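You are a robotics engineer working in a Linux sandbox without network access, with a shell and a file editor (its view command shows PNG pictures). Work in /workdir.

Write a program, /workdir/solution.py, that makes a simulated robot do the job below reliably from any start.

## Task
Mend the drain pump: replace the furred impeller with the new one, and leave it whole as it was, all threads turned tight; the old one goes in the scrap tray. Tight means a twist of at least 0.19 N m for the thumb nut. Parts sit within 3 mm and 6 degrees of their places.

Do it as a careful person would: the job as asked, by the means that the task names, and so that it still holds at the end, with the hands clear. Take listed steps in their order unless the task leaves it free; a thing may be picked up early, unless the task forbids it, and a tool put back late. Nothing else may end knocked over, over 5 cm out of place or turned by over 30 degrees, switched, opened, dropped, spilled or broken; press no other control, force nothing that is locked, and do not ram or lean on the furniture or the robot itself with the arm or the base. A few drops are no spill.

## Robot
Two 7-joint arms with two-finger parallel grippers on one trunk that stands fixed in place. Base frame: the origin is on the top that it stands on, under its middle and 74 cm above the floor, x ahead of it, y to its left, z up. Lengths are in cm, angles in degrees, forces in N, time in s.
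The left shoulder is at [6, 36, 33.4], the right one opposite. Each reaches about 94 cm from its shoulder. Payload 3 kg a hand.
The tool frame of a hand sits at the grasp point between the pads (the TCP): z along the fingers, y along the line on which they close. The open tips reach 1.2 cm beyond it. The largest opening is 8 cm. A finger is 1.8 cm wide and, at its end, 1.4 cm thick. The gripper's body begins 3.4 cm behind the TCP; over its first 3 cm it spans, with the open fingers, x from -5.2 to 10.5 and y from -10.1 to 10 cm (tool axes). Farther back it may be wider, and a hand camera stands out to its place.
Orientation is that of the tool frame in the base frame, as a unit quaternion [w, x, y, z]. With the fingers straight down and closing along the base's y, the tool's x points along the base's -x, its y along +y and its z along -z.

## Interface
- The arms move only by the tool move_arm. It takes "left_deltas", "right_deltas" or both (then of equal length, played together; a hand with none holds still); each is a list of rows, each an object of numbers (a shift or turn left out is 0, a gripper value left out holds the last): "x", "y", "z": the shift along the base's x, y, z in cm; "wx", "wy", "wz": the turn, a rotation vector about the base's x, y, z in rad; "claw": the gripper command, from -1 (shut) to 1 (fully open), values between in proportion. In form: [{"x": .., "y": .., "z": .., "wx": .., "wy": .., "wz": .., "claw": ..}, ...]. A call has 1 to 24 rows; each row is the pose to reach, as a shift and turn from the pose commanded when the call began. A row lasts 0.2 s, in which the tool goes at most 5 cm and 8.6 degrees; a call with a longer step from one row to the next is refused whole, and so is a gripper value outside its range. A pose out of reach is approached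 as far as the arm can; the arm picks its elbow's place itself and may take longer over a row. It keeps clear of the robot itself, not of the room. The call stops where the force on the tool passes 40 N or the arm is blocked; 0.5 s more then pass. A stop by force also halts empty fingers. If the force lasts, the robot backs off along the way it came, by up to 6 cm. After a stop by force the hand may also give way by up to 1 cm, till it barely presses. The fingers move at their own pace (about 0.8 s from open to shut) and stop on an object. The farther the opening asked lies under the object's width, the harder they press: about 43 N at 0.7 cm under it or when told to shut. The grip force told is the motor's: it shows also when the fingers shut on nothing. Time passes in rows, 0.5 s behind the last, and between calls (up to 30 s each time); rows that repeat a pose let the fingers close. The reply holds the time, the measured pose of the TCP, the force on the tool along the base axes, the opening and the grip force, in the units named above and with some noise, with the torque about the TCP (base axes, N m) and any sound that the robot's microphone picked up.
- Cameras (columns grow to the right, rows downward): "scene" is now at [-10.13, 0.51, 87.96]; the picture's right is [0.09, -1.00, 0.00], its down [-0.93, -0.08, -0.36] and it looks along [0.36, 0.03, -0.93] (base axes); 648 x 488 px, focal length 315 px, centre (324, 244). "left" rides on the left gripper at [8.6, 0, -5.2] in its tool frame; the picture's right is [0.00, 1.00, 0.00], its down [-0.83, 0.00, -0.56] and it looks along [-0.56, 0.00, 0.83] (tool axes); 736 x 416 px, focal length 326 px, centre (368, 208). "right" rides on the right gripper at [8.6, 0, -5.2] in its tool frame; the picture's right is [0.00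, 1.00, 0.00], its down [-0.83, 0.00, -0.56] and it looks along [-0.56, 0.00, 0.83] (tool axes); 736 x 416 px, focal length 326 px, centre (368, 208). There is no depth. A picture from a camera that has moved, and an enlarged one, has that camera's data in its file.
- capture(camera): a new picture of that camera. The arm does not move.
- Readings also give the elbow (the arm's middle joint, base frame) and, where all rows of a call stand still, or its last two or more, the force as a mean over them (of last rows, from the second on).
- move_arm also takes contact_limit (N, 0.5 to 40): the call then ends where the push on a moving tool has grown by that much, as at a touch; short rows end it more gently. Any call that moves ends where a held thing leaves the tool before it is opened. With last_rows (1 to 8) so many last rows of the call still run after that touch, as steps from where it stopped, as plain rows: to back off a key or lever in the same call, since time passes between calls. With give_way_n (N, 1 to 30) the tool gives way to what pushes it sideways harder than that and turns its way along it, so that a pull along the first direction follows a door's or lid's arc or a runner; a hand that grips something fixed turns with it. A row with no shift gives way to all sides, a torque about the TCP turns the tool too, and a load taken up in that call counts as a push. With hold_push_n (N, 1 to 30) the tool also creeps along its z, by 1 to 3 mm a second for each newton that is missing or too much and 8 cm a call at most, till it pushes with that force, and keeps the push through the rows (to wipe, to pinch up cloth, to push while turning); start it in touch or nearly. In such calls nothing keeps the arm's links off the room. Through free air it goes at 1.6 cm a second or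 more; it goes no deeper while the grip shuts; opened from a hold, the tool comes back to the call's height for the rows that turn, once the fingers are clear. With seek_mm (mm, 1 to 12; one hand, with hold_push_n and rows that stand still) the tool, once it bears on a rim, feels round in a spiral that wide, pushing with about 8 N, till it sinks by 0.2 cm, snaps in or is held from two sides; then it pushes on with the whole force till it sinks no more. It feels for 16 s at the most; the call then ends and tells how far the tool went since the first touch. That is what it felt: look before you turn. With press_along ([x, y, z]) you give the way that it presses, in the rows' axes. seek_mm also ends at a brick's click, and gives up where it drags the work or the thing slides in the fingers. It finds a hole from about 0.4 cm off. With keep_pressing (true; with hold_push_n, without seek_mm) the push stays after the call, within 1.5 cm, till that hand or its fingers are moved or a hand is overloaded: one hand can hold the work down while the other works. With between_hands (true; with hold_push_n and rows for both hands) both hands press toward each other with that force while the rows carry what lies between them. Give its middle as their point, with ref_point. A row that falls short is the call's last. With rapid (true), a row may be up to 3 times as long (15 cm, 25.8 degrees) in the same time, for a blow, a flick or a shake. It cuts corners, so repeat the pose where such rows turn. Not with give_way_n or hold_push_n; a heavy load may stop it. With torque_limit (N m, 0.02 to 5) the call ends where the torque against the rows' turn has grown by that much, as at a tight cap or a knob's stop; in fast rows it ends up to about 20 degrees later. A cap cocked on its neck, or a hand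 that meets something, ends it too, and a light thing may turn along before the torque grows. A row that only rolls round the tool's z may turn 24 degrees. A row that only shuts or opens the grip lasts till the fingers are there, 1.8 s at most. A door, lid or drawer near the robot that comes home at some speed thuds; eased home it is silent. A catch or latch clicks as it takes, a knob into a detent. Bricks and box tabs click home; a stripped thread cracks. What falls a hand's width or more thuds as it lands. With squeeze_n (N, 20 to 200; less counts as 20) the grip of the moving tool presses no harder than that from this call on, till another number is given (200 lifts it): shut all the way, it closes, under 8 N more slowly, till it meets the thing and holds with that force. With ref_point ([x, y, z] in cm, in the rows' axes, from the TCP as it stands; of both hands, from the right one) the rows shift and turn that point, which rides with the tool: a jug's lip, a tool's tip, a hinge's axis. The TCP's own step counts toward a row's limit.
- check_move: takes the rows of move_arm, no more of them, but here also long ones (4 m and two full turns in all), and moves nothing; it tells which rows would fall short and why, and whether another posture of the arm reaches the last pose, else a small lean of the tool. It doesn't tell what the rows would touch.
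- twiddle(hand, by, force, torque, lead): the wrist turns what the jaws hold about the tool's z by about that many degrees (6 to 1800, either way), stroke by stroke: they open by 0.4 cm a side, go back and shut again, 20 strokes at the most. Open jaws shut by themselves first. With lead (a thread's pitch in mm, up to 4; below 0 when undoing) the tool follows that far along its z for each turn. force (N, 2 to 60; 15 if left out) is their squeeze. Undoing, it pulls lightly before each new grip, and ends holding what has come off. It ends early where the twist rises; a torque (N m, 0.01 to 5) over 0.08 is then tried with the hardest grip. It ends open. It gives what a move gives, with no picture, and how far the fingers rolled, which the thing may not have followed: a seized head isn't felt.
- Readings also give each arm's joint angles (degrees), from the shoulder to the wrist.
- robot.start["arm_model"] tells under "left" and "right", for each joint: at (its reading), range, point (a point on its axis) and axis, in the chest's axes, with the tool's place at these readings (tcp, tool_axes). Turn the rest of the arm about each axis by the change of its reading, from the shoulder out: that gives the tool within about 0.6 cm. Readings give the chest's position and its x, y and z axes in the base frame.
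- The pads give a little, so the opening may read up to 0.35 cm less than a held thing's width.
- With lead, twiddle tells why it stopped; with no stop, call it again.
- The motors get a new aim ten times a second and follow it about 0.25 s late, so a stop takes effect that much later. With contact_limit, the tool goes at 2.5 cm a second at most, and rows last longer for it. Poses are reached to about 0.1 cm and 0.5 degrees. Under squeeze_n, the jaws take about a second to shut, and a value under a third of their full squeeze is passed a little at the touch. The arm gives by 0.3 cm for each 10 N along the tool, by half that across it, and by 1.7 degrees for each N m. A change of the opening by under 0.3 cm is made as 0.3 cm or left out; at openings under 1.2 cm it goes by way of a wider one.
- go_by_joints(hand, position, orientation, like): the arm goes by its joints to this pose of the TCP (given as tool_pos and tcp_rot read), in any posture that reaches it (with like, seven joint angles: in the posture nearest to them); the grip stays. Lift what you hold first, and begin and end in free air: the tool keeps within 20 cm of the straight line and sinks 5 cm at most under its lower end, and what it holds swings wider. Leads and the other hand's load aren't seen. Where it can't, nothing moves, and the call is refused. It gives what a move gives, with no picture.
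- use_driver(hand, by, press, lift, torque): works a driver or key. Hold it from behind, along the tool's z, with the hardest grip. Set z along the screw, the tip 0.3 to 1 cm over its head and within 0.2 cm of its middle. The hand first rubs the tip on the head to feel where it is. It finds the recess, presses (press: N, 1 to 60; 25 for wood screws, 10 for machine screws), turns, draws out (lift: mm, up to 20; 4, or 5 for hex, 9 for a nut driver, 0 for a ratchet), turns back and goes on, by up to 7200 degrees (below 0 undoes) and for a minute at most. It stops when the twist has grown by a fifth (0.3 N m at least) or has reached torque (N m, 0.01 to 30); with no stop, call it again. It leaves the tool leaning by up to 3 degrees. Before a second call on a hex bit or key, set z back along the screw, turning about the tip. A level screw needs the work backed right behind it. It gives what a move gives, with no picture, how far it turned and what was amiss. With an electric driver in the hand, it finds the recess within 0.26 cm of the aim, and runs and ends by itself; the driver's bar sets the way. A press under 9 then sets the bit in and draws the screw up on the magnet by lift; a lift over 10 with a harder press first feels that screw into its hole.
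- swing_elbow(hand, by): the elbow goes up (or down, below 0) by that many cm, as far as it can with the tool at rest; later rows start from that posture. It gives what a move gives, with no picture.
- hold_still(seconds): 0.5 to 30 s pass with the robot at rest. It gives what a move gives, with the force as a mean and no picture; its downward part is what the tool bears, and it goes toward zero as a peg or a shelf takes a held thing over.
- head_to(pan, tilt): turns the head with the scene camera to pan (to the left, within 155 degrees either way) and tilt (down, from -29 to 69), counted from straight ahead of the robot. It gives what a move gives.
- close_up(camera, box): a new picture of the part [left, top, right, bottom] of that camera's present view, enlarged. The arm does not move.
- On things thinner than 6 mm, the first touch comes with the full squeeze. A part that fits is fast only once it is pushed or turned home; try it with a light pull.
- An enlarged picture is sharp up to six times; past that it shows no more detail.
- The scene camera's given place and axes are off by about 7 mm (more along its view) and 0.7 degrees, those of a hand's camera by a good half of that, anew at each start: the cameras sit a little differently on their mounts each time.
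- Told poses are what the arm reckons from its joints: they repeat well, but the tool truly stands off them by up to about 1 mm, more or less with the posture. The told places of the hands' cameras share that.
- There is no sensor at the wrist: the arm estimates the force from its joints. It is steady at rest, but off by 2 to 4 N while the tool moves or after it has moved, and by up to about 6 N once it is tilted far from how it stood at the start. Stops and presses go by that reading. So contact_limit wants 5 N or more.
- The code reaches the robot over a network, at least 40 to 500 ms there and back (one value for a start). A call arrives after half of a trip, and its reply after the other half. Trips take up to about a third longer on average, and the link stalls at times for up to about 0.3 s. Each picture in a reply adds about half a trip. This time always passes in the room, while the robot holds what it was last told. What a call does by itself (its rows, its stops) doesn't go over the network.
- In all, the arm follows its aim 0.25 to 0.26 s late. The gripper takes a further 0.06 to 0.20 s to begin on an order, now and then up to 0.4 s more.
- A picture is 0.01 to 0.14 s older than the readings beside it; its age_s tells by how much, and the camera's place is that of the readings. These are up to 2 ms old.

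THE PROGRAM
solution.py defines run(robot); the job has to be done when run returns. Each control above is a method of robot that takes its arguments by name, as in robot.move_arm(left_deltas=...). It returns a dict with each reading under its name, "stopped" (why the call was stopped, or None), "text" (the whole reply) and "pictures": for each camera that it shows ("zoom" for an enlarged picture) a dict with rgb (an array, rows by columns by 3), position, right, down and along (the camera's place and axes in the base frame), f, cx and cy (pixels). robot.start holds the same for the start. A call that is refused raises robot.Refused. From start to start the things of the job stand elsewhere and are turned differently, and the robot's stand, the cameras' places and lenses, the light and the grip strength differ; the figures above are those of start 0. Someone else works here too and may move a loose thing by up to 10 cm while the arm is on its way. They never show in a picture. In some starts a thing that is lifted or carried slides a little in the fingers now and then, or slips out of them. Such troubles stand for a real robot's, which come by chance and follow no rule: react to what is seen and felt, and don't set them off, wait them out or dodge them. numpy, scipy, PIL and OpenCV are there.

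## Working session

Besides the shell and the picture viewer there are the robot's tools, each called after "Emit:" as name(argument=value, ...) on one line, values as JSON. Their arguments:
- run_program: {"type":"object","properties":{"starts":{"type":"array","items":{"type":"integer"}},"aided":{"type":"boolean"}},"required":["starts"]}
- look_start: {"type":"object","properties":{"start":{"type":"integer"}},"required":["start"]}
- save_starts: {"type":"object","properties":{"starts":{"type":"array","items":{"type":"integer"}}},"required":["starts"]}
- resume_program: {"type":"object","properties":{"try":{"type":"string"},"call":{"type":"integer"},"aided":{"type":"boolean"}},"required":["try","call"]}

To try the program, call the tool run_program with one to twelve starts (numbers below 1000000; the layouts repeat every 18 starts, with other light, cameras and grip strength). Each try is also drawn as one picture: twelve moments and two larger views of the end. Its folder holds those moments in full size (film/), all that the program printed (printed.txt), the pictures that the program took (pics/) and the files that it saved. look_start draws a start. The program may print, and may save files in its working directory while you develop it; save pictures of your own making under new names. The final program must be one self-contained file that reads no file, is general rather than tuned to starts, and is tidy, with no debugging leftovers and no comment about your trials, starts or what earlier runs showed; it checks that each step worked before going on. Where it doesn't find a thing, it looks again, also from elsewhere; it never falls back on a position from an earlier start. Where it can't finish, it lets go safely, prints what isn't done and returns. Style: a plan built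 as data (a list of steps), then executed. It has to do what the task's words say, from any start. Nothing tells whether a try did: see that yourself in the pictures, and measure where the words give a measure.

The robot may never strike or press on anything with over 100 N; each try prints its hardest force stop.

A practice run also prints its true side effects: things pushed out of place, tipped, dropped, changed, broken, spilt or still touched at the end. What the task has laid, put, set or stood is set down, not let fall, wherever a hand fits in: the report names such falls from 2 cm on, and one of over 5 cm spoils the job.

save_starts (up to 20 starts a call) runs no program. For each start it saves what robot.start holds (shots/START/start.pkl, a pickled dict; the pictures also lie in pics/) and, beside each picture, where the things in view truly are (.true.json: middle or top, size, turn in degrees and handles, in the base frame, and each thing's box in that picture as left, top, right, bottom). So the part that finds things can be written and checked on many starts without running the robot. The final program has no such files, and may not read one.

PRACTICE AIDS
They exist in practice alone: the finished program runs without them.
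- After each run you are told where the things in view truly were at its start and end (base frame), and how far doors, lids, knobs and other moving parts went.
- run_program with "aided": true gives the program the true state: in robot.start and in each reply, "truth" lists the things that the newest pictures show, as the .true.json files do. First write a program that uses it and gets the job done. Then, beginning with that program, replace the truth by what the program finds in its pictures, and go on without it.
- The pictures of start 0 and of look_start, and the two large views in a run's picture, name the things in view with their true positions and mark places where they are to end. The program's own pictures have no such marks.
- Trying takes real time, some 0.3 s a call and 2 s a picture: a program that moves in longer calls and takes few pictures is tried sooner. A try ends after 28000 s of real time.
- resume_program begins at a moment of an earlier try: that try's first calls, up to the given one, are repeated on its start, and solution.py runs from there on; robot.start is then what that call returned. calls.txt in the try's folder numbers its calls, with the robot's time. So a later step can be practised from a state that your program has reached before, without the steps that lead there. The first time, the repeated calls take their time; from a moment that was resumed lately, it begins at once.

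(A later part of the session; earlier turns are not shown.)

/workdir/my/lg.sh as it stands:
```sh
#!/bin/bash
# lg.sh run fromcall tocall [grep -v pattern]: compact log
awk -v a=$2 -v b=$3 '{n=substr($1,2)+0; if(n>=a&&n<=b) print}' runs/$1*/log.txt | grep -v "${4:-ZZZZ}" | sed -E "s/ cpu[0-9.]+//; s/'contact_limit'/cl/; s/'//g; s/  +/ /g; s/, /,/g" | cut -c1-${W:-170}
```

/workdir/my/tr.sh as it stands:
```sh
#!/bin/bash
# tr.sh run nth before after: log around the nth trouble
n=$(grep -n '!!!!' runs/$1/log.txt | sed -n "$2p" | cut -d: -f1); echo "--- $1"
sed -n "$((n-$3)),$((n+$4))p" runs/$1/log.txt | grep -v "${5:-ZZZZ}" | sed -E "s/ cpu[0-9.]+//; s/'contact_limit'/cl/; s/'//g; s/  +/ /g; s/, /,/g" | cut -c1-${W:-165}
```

Emit:
run_program(starts=[0,1,2,3,4,5,6,7,9,11,15,17], aided=true)

```text
start 0: the program ran to its end; ended at 1199 s after 989 calls; force stops 0; side effects: none; picture: runs/034_start0/film.png
truly, at the start (base frame, cm): new impeller middle [27.7, -6.1, 1.3], turned -73.0 degrees; pump housing middle [24.4, 7.0, 9.9], turned -90.0 degrees; clamp plate middle [26.0, 7.0, 11.6], turned -90.0 degrees; thumb nut middle [26.0, 11.6, 11.8], turned -90.0 degrees; thumb nut middle [26.0, 2.4, 11.8], turned -90.0 degrees; scrap tray top [17.4, 22.6, 0.4], turned -74.0 degrees; pump spares box middle [59.0, -43.0, 6.0], turned -99.0 degrees; drain pump leaflet middle [48.5, 3.0, 13.3], turned -82.0 degrees
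truly, at the end (base frame, cm): pump housing middle [24.4, 7.0, 9.9], turned -90.0 degrees; clamp plate middle [26.0, 7.0, 11.6], turned -89.0 degrees; thumb nut middle [26.0, 11.6, 11.8], turned -134.0 degrees; thumb nut middle [26.0, 2.4, 11.8], turned -175.0 degrees; furred impeller middle [18.4, 20.3, 1.7], turned -102.0 degrees; scrap tray top [17.4, 22.6, 0.4], turned -74.0 degrees
unscrew right nut: the right arm was stopped: stopped in row 5 (right hand): the held thing left the tool; the commanded pose is now the measured one
seat pump housing: practice drop
The pump is mended.

start 1: the program ran to its end; ended at 1002 s after 500 calls; force stops 0; side effects: dp worn was dropped, not set down; picture: runs/034_start1/film.png
truly, at the start (base frame, cm): new impeller middle [19.0, 18.6, 1.3], turned -126.0 degrees; pump housing middle [24.4, 2.0, 9.9], turned -90.0 degrees; clamp plate middle [26.0, 2.0, 11.6], turned -90.0 degrees; thumb nut middle [26.0, 6.6, 11.8], turned -90.0 degrees; thumb nut middle [26.0, -2.6, 11.8], turned -90.0 degrees; scrap tray top [36.2, 20.7, 0.4], turned -129.0 degrees; drain pump leaflet middle [58.0, 2.8, 13.3], turned -97.0 degrees
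truly, at the end (base frame, cm): new impeller middle [26.0, 2.0, 9.0], turned -149.0 degrees; pump housing middle [24.4, 2.1, 9.9], turned -91.0 degrees; clamp plate middle [25.9, 1.9, 11.6], turned 90.0 degrees; thumb nut middle [26.0, 6.6, 11.8], turned 160.0 degrees; thumb nut middle [26.0, -2.6, 11.8], turned -171.0 degrees; scrap tray top [36.7, 21.2, 0.4], turned -129.0 degrees
take off clamp plate: practice drop
scrap furred impeller: practice drop
screw on left nut: practice drop
The pump is mended.

start 2: the program ran to its end; ended at 2294 s after 1255 calls; force stops 0; side effects: none; picture: runs/034_start2/film.png
truly, at the start (base frame, cm): new impeller middle [23.9, -19.5, 1.3], turned 52.0 degrees; pump housing middle [37.0, -23.8, 9.9], turned -45.0 degrees; clamp plate middle [38.2, -22.6, 11.6], turned -45.0 degrees; thumb nut middle [34.9, -19.4, 11.8], turned -45.0 degrees; thumb nut middle [41.4, -25.9, 11.8], turned -45.0 degrees; drain pump leaflet middle [67.6, -7.8, 13.3], turned -35.0 degrees
truly, at the end (base frame, cm): new impeller middle [17.8, -28.8, 1.3], turned -118.0 degrees; pump housing middle [24.8, -30.9, 2.9], turned -119.0 degrees; clamp plate middle [26.5, 9.1, 0.9], turned 154.0 degrees; thumb nut middle [38.3, -4.6, 0.7], turned 178.0 degrees; thumb nut middle [29.2, -10.6, 0.7], turned -58.0 degrees; furred impeller middle [14.7, -9.0, 1.7], turned -100.0 degrees; scrap tray top [12.5, -7.4, 0.4], turned -42.0 degrees
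unscrew left nut: practice drop
take off clamp plate: practice drop
press on new impeller: practice drop
press on new impeller: the new impeller is out of the hands' reach
press on new impeller: the new impeller is out of the hands' reach
press on new impeller: the new impeller can't be found
press on new impeller: the new impeller can't be found
press on new impeller: the new impeller can't be found
press on new impeller: the new impeller can't be found
Not done: press on new impeller, seat pump housing, seat clamp plate, screw on left nut, screw on right nut, stand clear

start 3: the program ran to its end; ended at 952 s after 446 calls; force stops 1, the hardest at 40 N; side effects: none; picture: runs/034_start3/film.png
truly, at the start (base frame, cm): new impeller middle [12.0, 16.5, 1.3], turned -49.0 degrees; pump housing middle [24.4, 7.0, 9.9], turned -90.0 degrees; clamp plate middle [26.0, 7.0, 11.6], turned -90.0 degrees; thumb nut middle [26.0, 11.6, 11.8], turned -90.0 degrees; thumb nut middle [26.0, 2.4, 11.8], turned -90.0 degrees; scrap tray top [28.7, 30.9, 0.4], turned 162.0 degrees; drain pump leaflet middle [48.8, 17.2, 13.3], turned -90.0 degrees; scrap tray middle [28.7, 30.9, 1.5], turned 162.0 degrees
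truly, at the end (base frame, cm): new impeller middle [26.0, 7.0, 9.0], turned -30.0 degrees; pump housing middle [24.3, 7.0, 9.9], turned -91.0 degrees; clamp plate middle [25.9, 6.9, 11.6], turned -91.0 degrees; thumb nut middle [26.0, 11.6, 11.8], turned -148.0 degrees; thumb nut middle [26.0, 2.4, 11.8], turned -116.0 degrees; furred impeller middle [29.0, 30.8, 1.7], turned -46.0 degrees; scrap tray top [28.7, 30.9, 0.4], turned 162.0 degrees
take off pump housing: practice drop
screw on left nut: the right arm was stopped: stopped in row 12 (right hand): the force on the tool passed its limit at 40 N (the readings are from after the stop); the commanded pose is now the measured one
The pump is mended.

start 4: the program ran to its end; ended at 1282 s after 686 calls; force stops 1, the hardest at 40 N; side effects: none; picture: runs/034_start4/film.png
truly, at the start (base frame, cm): new impeller middle [19.5, 17.2, 1.3], turned -96.0 degrees; pump housing middle [29.4, 2.0, 9.9], turned -90.0 degrees; clamp plate middle [31.0, 2.0, 11.6], turned -90.0 degrees; thumb nut middle [31.0, 6.6, 11.8], turned -90.0 degrees; thumb nut middle [31.0, -2.6, 11.8], turned -90.0 degrees; scrap tray top [43.7, 22.5, 0.4], turned -6.0 degrees; drain pump leaflet middle [54.7, -8.5, 13.3], turned -73.0 degrees; scrap tray middle [43.7, 22.5, 1.5], turned -6.0 degrees; pump spares box middle [64.0, -48.0, 6.0], turned -99.0 degrees
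truly, at the end (base frame, cm): new impeller middle [31.0, 2.0, 9.0], turned -90.0 degrees; pump housing middle [29.4, 2.0, 9.9], turned -91.0 degrees; clamp plate middle [31.0, 1.9, 11.6], turned -90.0 degrees; thumb nut middle [31.0, 6.6, 11.8], turned 154.0 degrees; thumb nut middle [31.0, -2.6, 11.8], turned -76.0 degrees; furred impeller middle [43.4, 22.2, 1.7], turned -95.0 degrees; scrap tray top [43.7, 22.5, 0.4], turned -6.0 degrees
unscrew right nut: the right arm was stopped: stopped in row 1 (right hand): the force on the tool passed its limit at 40 N (the readings are from after the stop); the commanded pose is now the measured one
unscrew right nut: the jaws don't hold the right nut
take off clamp plate: practice drop
take off clamp plate: the clamp plate isn't between the fingers
take off pump housing: practice drop
screw on left nut: practice drop
screw on right nut: practice drop
The pump is mended.

start 5: the program ran to its end; ended at 1326 s after 699 calls; force stops 0; side effects: none; picture: runs/034_start5/film.png
truly, at the start (base frame, cm): new impeller middle [4.7, -9.8, 1.3], turned -49.0 degrees; pump housing middle [11.6, -1.7, 9.9], turned -135.0 degrees; clamp plate middle [12.7, -2.8, 11.6], turned -135.0 degrees; thumb nut middle [16.0, 0.4, 11.8], turned -135.0 degrees; thumb nut middle [9.5, -6.1, 11.8], turned -135.0 degrees; scrap tray top [31.9, 11.3, 0.4], turned 77.0 degrees; drain pump leaflet middle [39.5, -18.1, 13.3], turned -150.0 degrees; scrap tray middle [31.9, 11.3, 1.5], turned 77.0 degrees
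truly, at the end (base frame, cm): new impeller middle [12.7, -2.9, 9.0], turned 44.0 degrees; pump housing middle [11.5, -1.7, 9.9], turned -136.0 degrees; clamp plate middle [12.7, -2.9, 11.6], turned -135.0 degrees; thumb nut middle [16.0, 0.4, 11.8], turned -172.0 degrees; thumb nut middle [9.5, -6.1, 11.8], turned -109.0 degrees; furred impeller middle [32.1, 11.2, 1.7], turned -15.0 degrees; scrap tray top [31.9, 11.3, 0.4], turned 77.0 degrees; drain pump leaflet middle [39.5, -18.1, 13.3], turned -150.0 degrees
unscrew right nut: the left arm was stopped: out of reach
take off clamp plate: practice drop
scrap furred impeller: practice drop
seat clamp plate: practice drop
screw on left nut: practice drop
The pump is mended.

start 6: the program ran to its end; ended at 1279 s after 515 calls; force stops 0; side effects: none; picture: runs/034_start6/film.png
truly, at the start (base frame, cm): new impeller middle [19.6, 28.1, 1.3], turned -154.0 degrees; pump housing middle [19.4, -3.0, 9.9], turned -90.0 degrees; clamp plate middle [21.0, -3.0, 11.6], turned -90.0 degrees; thumb nut middle [21.0, 1.6, 11.8], turned -90.0 degrees; thumb nut middle [21.0, -7.6, 11.8], turned -90.0 degrees; scrap tray top [34.7, 18.6, 0.4], turned 46.0 degrees; drain pump leaflet middle [51.2, -16.0, 13.3], turned -79.0 degrees
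truly, at the end (base frame, cm): pump housing middle [6.3, 1.3, 2.5], turned -36.0 degrees; furred impeller middle [35.2, 18.2, 1.7], turned 16.0 degrees; scrap tray top [34.7, 18.6, 0.4], turned 46.0 degrees
seat pump housing: practice drop
seat pump housing: the pump housing is out of the hands' reach
seat pump housing: the pump housing is out of the hands' reach
seat pump housing: the pump housing is out of the hands' reach
seat pump housing: the pump housing is out of the hands' reach
seat pump housing: the pump housing is out of the hands' reach
seat pump housing: the pump housing is out of the hands' reach
Not done: seat pump housing, seat clamp plate, screw on left nut, screw on right nut, stand clear

start 7: the program ran to its end; ended at 902 s after 526 calls; force stops 0; side effects: none; picture: runs/034_start7/film.png
truly, at the start (base frame, cm): new impeller middle [34.5, 4.3, 1.3], turned -129.0 degrees; pump housing middle [29.4, 17.0, 9.9], turned -90.0 degrees; clamp plate middle [31.0, 17.0, 11.6], turned -90.0 degrees; thumb nut middle [31.0, 21.6, 11.8], turned -90.0 degrees; thumb nut middle [31.0, 12.4, 11.8], turned -90.0 degrees; scrap tray top [26.6, 34.2, 0.4], turned -91.0 degrees; drain pump leaflet middle [50.0, 10.1, 13.3], turned -95.0 degrees; scrap tray middle [26.6, 34.2, 1.5], turned -91.0 degrees
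truly, at the end (base frame, cm): new impeller middle [31.0, 17.0, 9.0], turned 30.0 degrees; pump housing middle [29.4, 17.0, 9.9], turned -90.0 degrees; clamp plate middle [31.0, 16.9, 11.6], turned -90.0 degrees; thumb nut middle [31.0, 21.6, 11.8], turned -70.0 degrees; thumb nut middle [31.0, 12.4, 11.8], turned -163.0 degrees; furred impeller middle [26.3, 34.9, 1.7], turned 59.0 degrees; scrap tray top [26.6, 34.3, 0.4], turned -91.0 degrees
press on new impeller: practice drop
seat pump housing: practice drop
The pump is mended.

start 9: the program ran to its end; ended at 1400 s after 606 calls; force stops 0; side effects: none; picture: runs/034_start9/film.png
truly, at the start (base frame, cm): new impeller middle [35.3, 18.1, 1.3], turned -10.0 degrees; pump housing middle [29.4, 7.0, 9.9], turned -90.0 degrees; clamp plate middle [31.0, 7.0, 11.6], turned -90.0 degrees; thumb nut middle [31.0, 11.6, 11.8], turned -90.0 degrees; thumb nut middle [31.0, 2.4, 11.8], turned -90.0 degrees; scrap tray top [17.2, 13.9, 0.4], turned 113.0 degrees; drain pump leaflet middle [56.9, 19.4, 13.3], turned -78.0 degrees
truly, at the end (base frame, cm): pump housing middle [29.4, 7.0, 9.9], turned -90.0 degrees; clamp plate middle [30.9, 6.9, 11.6], turned -90.0 degrees; thumb nut middle [31.0, 11.6, 11.8], turned -145.0 degrees; thumb nut middle [31.0, 2.4, 11.8], turned 147.0 degrees; furred impeller middle [16.4, 16.5, 1.7], turned -102.0 degrees; scrap tray top [17.2, 13.9, 0.4], turned 113.0 degrees
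unscrew right nut: practice drop
take off clamp plate: practice drop
press on new impeller: practice drop
screw on right nut: practice drop
The pump is mended.

start 11: the program ran to its end; ended at 1398 s after 1083 calls; force stops 0; side effects: none; picture: runs/034_start11/film.png
truly, at the start (base frame, cm): new impeller middle [22.9, 22.8, 1.3], turned -39.0 degrees; pump housing middle [29.4, 7.0, 9.9], turned -90.0 degrees; clamp plate middle [31.0, 7.0, 11.6], turned -90.0 degrees; thumb nut middle [31.0, 11.6, 11.8], turned -90.0 degrees; thumb nut middle [31.0, 2.4, 11.8], turned -90.0 degrees; scrap tray top [42.6, 19.6, 0.4], turned 45.0 degrees; drain pump leaflet middle [66.2, 12.4, 13.3], turned -92.0 degrees; scrap tray middle [42.6, 19.6, 1.5], turned 45.0 degrees
truly, at the end (base frame, cm): new impeller middle [31.0, 7.0, 9.0], turned -90.0 degrees; pump housing middle [29.4, 7.0, 9.9], turned -91.0 degrees; clamp plate middle [31.0, 6.9, 11.6], turned -91.0 degrees; thumb nut middle [31.0, 11.6, 11.8], turned -155.0 degrees; thumb nut middle [31.0, 2.4, 11.8], turned -8.0 degrees; furred impeller middle [42.8, 19.4, 1.7], turned -81.0 degrees; scrap tray top [42.6, 19.6, 0.4], turned 45.0 degrees
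press on new impeller: practice drop
seat pump housing: practice drop
seat pump housing: the right arm was stopped: out of reach
seat clamp plate: the clamp plate catches on the way down
screw on left nut: the right arm was stopped: stopped in row 5 (right hand): the held thing left the tool; the commanded pose is now the measured one
screw on right nut: practice drop
screw on right nut: the right arm was stopped: stopped in row 3 (right hand): the held thing left the tool; the commanded pose is now the measured one
screw on right nut: the right arm was stopped: stopped in row 5 (right hand): the held thing left the tool; the commanded pose is now the measured one
The pump is mended.

start 15: the program ran to its end; ended at 1388 s after 831 calls; force stops 0; side effects: none; picture: runs/034_start15/film.png
truly, at the start (base frame, cm): pump housing middle [24.4, 2.0, 9.9], turned -90.0 degrees; clamp plate middle [26.0, 2.0, 11.6], turned -90.0 degrees; thumb nut middle [26.0, 6.6, 11.8], turned -90.0 degrees; thumb nut middle [26.0, -2.6, 11.8], turned -90.0 degrees; scrap tray top [36.6, 21.2, 0.4], turned -95.0 degrees; drain pump leaflet middle [56.8, 11.1, 13.3], turned -84.0 degrees; scrap tray middle [36.6, 21.2, 1.5], turned -95.0 degrees
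truly, at the end (base frame, cm): new impeller middle [26.0, 2.0, 9.0], turned 90.0 degrees; pump housing middle [24.4, 2.0, 9.9], turned -90.0 degrees; clamp plate middle [26.0, 1.9, 11.6], turned -90.0 degrees; thumb nut middle [26.0, 6.6, 11.8], turned -129.0 degrees
unscrew left nut: the right arm was stopped: stopped in row 3 (right hand): the held thing left the tool; the commanded pose is now the measured one
take off pump housing: practice drop
press on new impeller: practice drop
press on new impeller: the new impeller isn't between the fingers
seat clamp plate: the clamp plate catches on the way down
screw on right nut: practice drop
The pump is mended.

start 17: the program ran to its end; ended at 1577 s after 748 calls; force stops 0; side effects: none; picture: runs/034_start17/film.png
truly, at the start (base frame, cm): new impeller middle [43.0, 19.3, 1.3], turned 76.0 degrees; pump housing middle [29.4, 2.0, 9.9], turned -90.0 degrees; clamp plate middle [31.0, 2.0, 11.6], turned -90.0 degrees; thumb nut middle [31.0, 6.6, 11.8], turned -90.0 degrees; thumb nut middle [31.0, -2.6, 11.8], turned -90.0 degrees; furred impeller middle [31.0, 2.0, 9.0], turned -90.0 degrees; scrap tray top [36.4, 34.0, 0.4], turned -122.0 degrees; drain pump leaflet middle [61.3, -7.6, 13.3], turned -87.0 degrees; scrap tray middle [36.4, 34.0, 1.5], turned -122.0 degrees
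truly, at the end (base frame, cm): new impeller middle [31.0, 2.0, 9.0], turned 91.0 degrees; pump housing middle [29.4, 2.0, 9.9], turned -90.0 degrees; clamp plate middle [31.0, 1.9, 11.6], turned -90.0 degrees; thumb nut middle [31.0, 6.6, 11.8], turned -112.0 degrees; thumb nut middle [31.0, -2.6, 11.8], turned -157.0 degrees; furred impeller middle [35.3, 31.8, 1.7], turned -99.0 degrees; scrap tray top [36.4, 34.0, 0.4], turned -122.0 degrees
unscrew left nut: the right arm was stopped: stopped in row 1 (right hand): the held thing left the tool; the commanded pose is now the measured one
unscrew right nut: the right arm was stopped: stopped in row 3 (right hand): the held thing left the tool; the commanded pose is now the measured one
seat pump housing: practice drop
seat clamp plate: the right arm was stopped: stopped in row 7 (right hand): the held thing left the tool; the commanded pose is now the measured one
screw on left nut: the right arm was stopped: stopped in row 3 (right hand): the held thing left the tool; the commanded pose is now the measured one
screw on right nut: practice drop
The pump is mended.
```

```bash
cd /workdir; grep -A200 "DROPPED furred" runs/034_start1/log.txt | grep -v "best_fit\| mv \| pic\| ck \|sweep" | sed -n '1,16p' | cut -c1-200;  W=150 my/tr.sh 034_start4 1 9 1 "best_fit"; W=170 my/tr.sh 034_start5 1 8 1 "best_fit"
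```

```text
[216 454s] DROPPED furred impeller (36.36 20.34 9.42 y22.6 l0.1)
[216 454s] !!!! TROUBLE practice drop
[230 475s] see_fallen furred impeller reach15 0.84 (33.85 17.16 0.44 y81.1 l0.9) TRUE [([33.8, 17.2, 1.7], -69.0, 0)] cpu19.8
[240 511s] see_fallen furred impeller reach3 0.83 (33.84 17.15 0.44 y21.0 l0.4) TRUE [([33.8, 17.2, 1.7], -69.0, 0)] cpu15.0
[240 511s] note_lie furred impeller (33.84 17.15 0.40 y21.0 l0.0) on scrap tray cpu0.0
[240 511s] ==== scrap furred impeller
[242 531s] go_over furred impeller ('right', 0, array([51., -0.,  0.]), 0) cpu1.1
[244 534s] go_over furred impeller ('right', 0, array([51., -0.,  0.]), 0) cpu1.8
[245 534s]      true furred impeller [33.8, 17.2, 1.7] in tool [0.03 0.02 7.36] -69.0 0
[245 534s] see_loose furred impeller True (33.87 17.17 0.40 y21.1 l0.0) cpu1.3
[248 541s]      true furred impeller [33.8, 17.2, 1.7] in tool [-0.03  0.12  1.25] -69.0 0
[254 548s]      true furred impeller [36.3, 20.4, 7.7] in tool [-0.05  0.05  1.35] -8.0 0
[254 548s] check_hold furred impeller askew=False (-0.04 0.02 2.57 y-150.2 l179.4) cpu0.3
[254 548s] see_loose scrap tray True (36.37 20.09 0.00 y50.3 l0.0) cpu0.5
[254 548s] bring_over furred impeller scrap tray ('(36.37 20.09 0.40 y80.3 l0.0)', array([110.,   1.,  -0.])) cpu0.9
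[259 558s]      true furred impeller [36.3, 20.2, 1.7] in tool [-0.19 -0.02  7.33] -10.0 0
--- 034_start4
[114 242s] mv r 14 [30.94,-2.6,13.14] F [-5.1,-5.6,0.4] Tz 0.06 w 2.39 g 44.0 j [-40,54,86,-148] e 51 
[115 243s] mv r 2 [30.94,-2.6,13.14] F [-4.2,-3.9,-5.7] Tz 0.07 w 2.39 g 43.8 j [-40,54,86,-148] e 51 
[116 244s] mv r 1 [30.94,-2.6,13.14] F [-4.9,-6.7,0.5] Tz 0.06 w 2.39 g 43.7 j [-40,54,86,-148] e 51 
[117 246s] mv r 1 [30.95,-2.6,13.13] F [0.1,-2.65,-0.39] Tz 0.03 w 2.99 g 0.2 j [-40,54,86,-148] e 51 
[118 250s] mv r 16 [31.03,-2.48,13.19] F [-1.1,-0.6,-1.0] Tz 0.11 w 2.99 g 0.1 j [-20,4,72,111] e 65 
[119 251s] mv r 1 {squeeze_n: 40} [31.01,-2.52,13.17] F [-2.1,-1.88,-1.39] Tz -0.07 w 2.39 g 44.2 j [-20,4,72,111] e 65 
[120 254s] mv r 14 [31.02,-2.51,13.22] F [-5.1,-2.9,-1.2] Tz 0.12 w 2.38 g 44.6 j [-40,54,86,-148] e 52 
[121 255s] mv r 2 [31.12,-2.54,13.49] F [-2.5,-3.7,-2.3] Tz 0.01 w 2.38 g 43.8 j [-40,54,87,-148] e 52 
[122 256s] mv r 1 [30.96,-2.54,13.36] F [-0.1,-1.9,-2.1] Tz -0.04 w 2.39 g 43.3 j [-40,54,87,-148] e 52 row 1 (right hand): the force on the tool pass
[122 256s] !!!! TROUBLE the right arm was stopped: stopped in row 1 (right hand): the force on the tool passed its limit at 40 N (the readings are fro
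[123 257s] mv r 1 [30.96,-2.54,13.36] F [-0.8,-1.92,-1.94] Tz -0.04 w 2.99 g 0.0 j [-40,54,87,-148] e 52 
--- 034_start5
[82 191s] pic
[82 191s] true thumb nut [9.5,-6.1,11.8] in tool [0.12 0. 6.68] -134.0 0
[82 191s] refresh_pump (12.80 -2.79 -0.08 y-44.9 l0.0)
[82 191s] see_on_pump right nut True (9.56 -6.06 11.21 y-44.9 l0.0)
[83 194s] mv l 7 {cl: 8.0} [9.62,-6.07,15.37] F [-0.6,0.3,-0.2] Tz 0.05 w 3.0 g 0.1 j [89,-2,-4,-124] e 65 
[84 198s] mv l 15 {cl: 8.0} [9.55,-6.09,14.38] F [1.5,0.8,-0.1] Tz 0.09 w 3.0 g 0.1 j [158,-1,-73,-123] e 65 ["left hand out of reach,approached as far as the arm can: ro
[84 198s] !!!! TROUBLE the left arm was stopped: out of reach
[85 199s] mv l 1 [9.55,-6.09,14.38] F [1.45,0.75,-0.15] Tz 0.08 w 3.61 g 0.1 j [158,-1,-73,-123] e 65 
```

```bash
cd /workdir && grep -A2000 "DROPPED new" runs/034_start2/log.txt | grep -v "best_fit\| mv \| pic\| ck \|sweep\|true \|see_loose .* False" | sed -n '1,26p' | cut -c1-190; echo;  grep -A2000 "DROPPED pump" runs/034_start6/log.txt | grep -v "best_fit\| mv \| pic\|sweep\|true \|see_loose .* False" | sed -n '1,14p' | cut -c1-190
```

```text
[342 840s] DROPPED new impeller (32.64 -21.41 15.04 y-37.1 l0.1)
[342 840s] !!!! TROUBLE practice drop
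[354 860s] see_fallen new impeller reach15 0.85 (16.90 -28.24 2.06 y81.3 l130.0) TRUE [([17.8, -28.8, 1.3], -118.0, 129)] cpu18.7
[389 906s] see_fallen new impeller reach3 0.85 (16.94 -28.27 2.07 y82.0 l129.7) TRUE [([17.8, -28.8, 1.3], -118.0, 129)] cpu1.4
[389 906s] note_lie new impeller (16.94 -28.27 2.07 y82.0 l129.7) on None cpu0.0
[389 906s] ==== press_on new impeller
[407 906s] go_over new impeller False cpu1.1
[407 906s] SHOVE new impeller (16.94 -28.27 2.07 y82.0 l129.7)
[407 906s] !!!! TROUBLE the new impeller is out of the hands' reach
[493 966s] see_fallen new impeller reach15 0.31 (39.14 -23.49 9.95 y77.1 l158.1) TRUE [([17.8, -28.8, 1.3], -118.0, 129)] cpu17.8
[504 1005s] see_fallen new impeller reach15 0.37 (16.59 -7.09 5.13 y-17.3 l76.5) TRUE [([17.8, -28.8, 1.3], -118.0, 129)] cpu16.5
[634 1077s] see_fallen new impeller reach15 0.50 (15.84 -27.71 2.56 y-175.3 l149.2) TRUE [([17.8, -28.8, 1.3], -118.0, 129)] cpu15.8
[657 1104s] see_fallen new impeller reach3 0.96 (16.88 -28.20 2.16 y84.8 l130.9) TRUE [([17.8, -28.8, 1.3], -118.0, 129)] cpu10.5
[657 1104s] note_lie new impeller (16.88 -28.20 2.16 y84.8 l130.9) on None cpu0.0
[657 1104s] ==== press_on new impeller
[657 1104s] go_over new impeller False cpu0.4
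[657 1104s] SHOVE new impeller (16.88 -28.20 2.16 y84.8 l130.9)
[657 1104s] !!!! TROUBLE the new impeller is out of the hands' reach
[712 1160s] see_fallen new impeller reach15 0.32 (20.24 -28.78 3.03 y62.2 l105.3) TRUE [([17.8, -28.8, 1.3], -118.0, 129)] cpu18.7
[725 1202s] see_fallen new impeller reach15 0.36 (16.44 -6.71 4.40 y-1.0 l76.4) TRUE [([17.8, -28.8, 1.3], -118.0, 129)] cpu16.4
[757 1252s] see_fallen new impeller reach15 0.36 (18.87 -29.93 2.08 y-26.6 l115.2) TRUE [([17.8, -28.8, 1.3], -118.0, 129)] cpu16.5
[770 1292s] see_fallen new impeller reach15 0.38 (45.45 -21.63 6.42 y-99.6 l110.3) TRUE [([17.8, -28.8, 1.3], -118.0, 129)] cpu14.6
[783 1330s] see_fallen new impeller reach15 0.21 (51.27 -4.31 2.19 y-131.4 l133.2) TRUE [([17.8, -28.8, 1.3], -118.0, 129)] cpu15.1
[855 1385s] see_fallen new impeller reach15 0.40 (12.88 -0.87 3.65 y-122.7 l114.2) TRUE [([17.8, -28.8, 1.3], -118.0, 129)] cpu15.2
[950 1463s] see_fallen new impeller reach15 0.28 (46.82 -26.01 3.65 y-171.4 l169.3) TRUE [([17.8, -28.8, 1.3], -118.0, 129)] cpu14.2
[950 1463s] !!!! TROUBLE the new impeller can't be found

[372 676s] DROPPED pump housing (21.00 -2.93 13.03 y0.1 l0.1)
[372 676s] !!!! TROUBLE practice drop
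[384 698s] see_fallen pump housing reach15 0.52 (8.22 0.07 0.96 y54.5 l19.0) TRUE [([6.9, -0.8, 3.9], 148.0, 90)] cpu99.2
[395 751s] see_fallen pump housing reach3 0.77 (9.52 1.06 2.84 y-34.7 l89.2) TRUE [([6.9, -0.6, 3.9], 146.0, 90)] cpu21.0
[395 751s] note_lie pump housing (9.52 1.06 2.84 y-34.7 l89.2) on None cpu0.0
[395 751s] ==== seat pump housing
[395 751s] go_over pump housing False cpu0.4
[395 751s] SHOVE pump housing (9.52 1.06 2.84 y-34.7 l89.2)
[395 751s] !!!! TROUBLE the pump housing is out of the hands' reach
[408 800s] see_fallen pump housing reach15 0.78 (9.55 1.17 2.82 y-36.5 l89.3) TRUE [([6.8, -0.4, 3.9], 144.0, 90)] cpu78.8
[418 846s] see_fallen pump housing reach3 0.84 (9.52 1.18 2.73 y-39.2 l87.8) TRUE [([6.7, -0.3, 3.9], 143.0, 90)] cpu19.9
[418 846s] note_lie pump housing (9.52 1.18 2.73 y-39.2 l87.8) on None cpu0.0
[418 846s] ==== seat pump housing
[418 846s] go_over pump housing False cpu0.3
```

```bash
cd /workdir && W=170 my/lg.sh 034_start2 390 393 "best_fit"; python3 my/show.py 034_start6 2 395 418 >/dev/null; cp my/v.png /tmp/v1.png; python3 - <<'E'
import cv2,numpy as np
a=cv2.imread('/workdir/my/v.png'); b=cv2.imread(sorted(__import__('glob').glob('/workdir/runs/034_start2/film/*.png'))[-1]); c=cv2.imread(sorted(__import__('glob').glob('/workdir/runs/034_start6/film/*.png'))[-1])
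w=a.shape[1]//2; f=lambda x: cv2.resize(x,(w,int(x.shape[0]*w/x.shape[1])))
cv2.imwrite('/workdir/my/v.png',np.vstack([a[:,:2*w],np.hstack([f(b),f(c)])]))
E
```

```text
[390 906s] ck left hand would fall short: row 3,4,5,6,7,8,9,10,11,12,13,14,15,16,17,18,19,20,21,22,23,24 (row 3: the arm would meet the other arm; short by 1.4 cm and 0.0
[391 906s] ck left hand would fall short: row 3,4,5,6,7,8,9,10,11,12,13,14,15,16,17,18,19,20,21,22,23,24 (row 3: the arm would meet the other arm; short by 1.4 cm and 0.0
[392 906s] ck left hand would fall short: row 3,4,5,6,7,8,9,10,11,12,13,14,15,16,17,18,19,20,21,22,23,24 (row 3: the arm would meet the other arm; short by 1.6 cm and 0.0
[393 906s] ck left hand would fall short: row 3,4,5,6,7,8,9,10,11,12,13,14,15,16,17,18,19,20,21,22,23,24 (row 3: the arm would meet the other arm; short by 1.6 cm and 0.0
```

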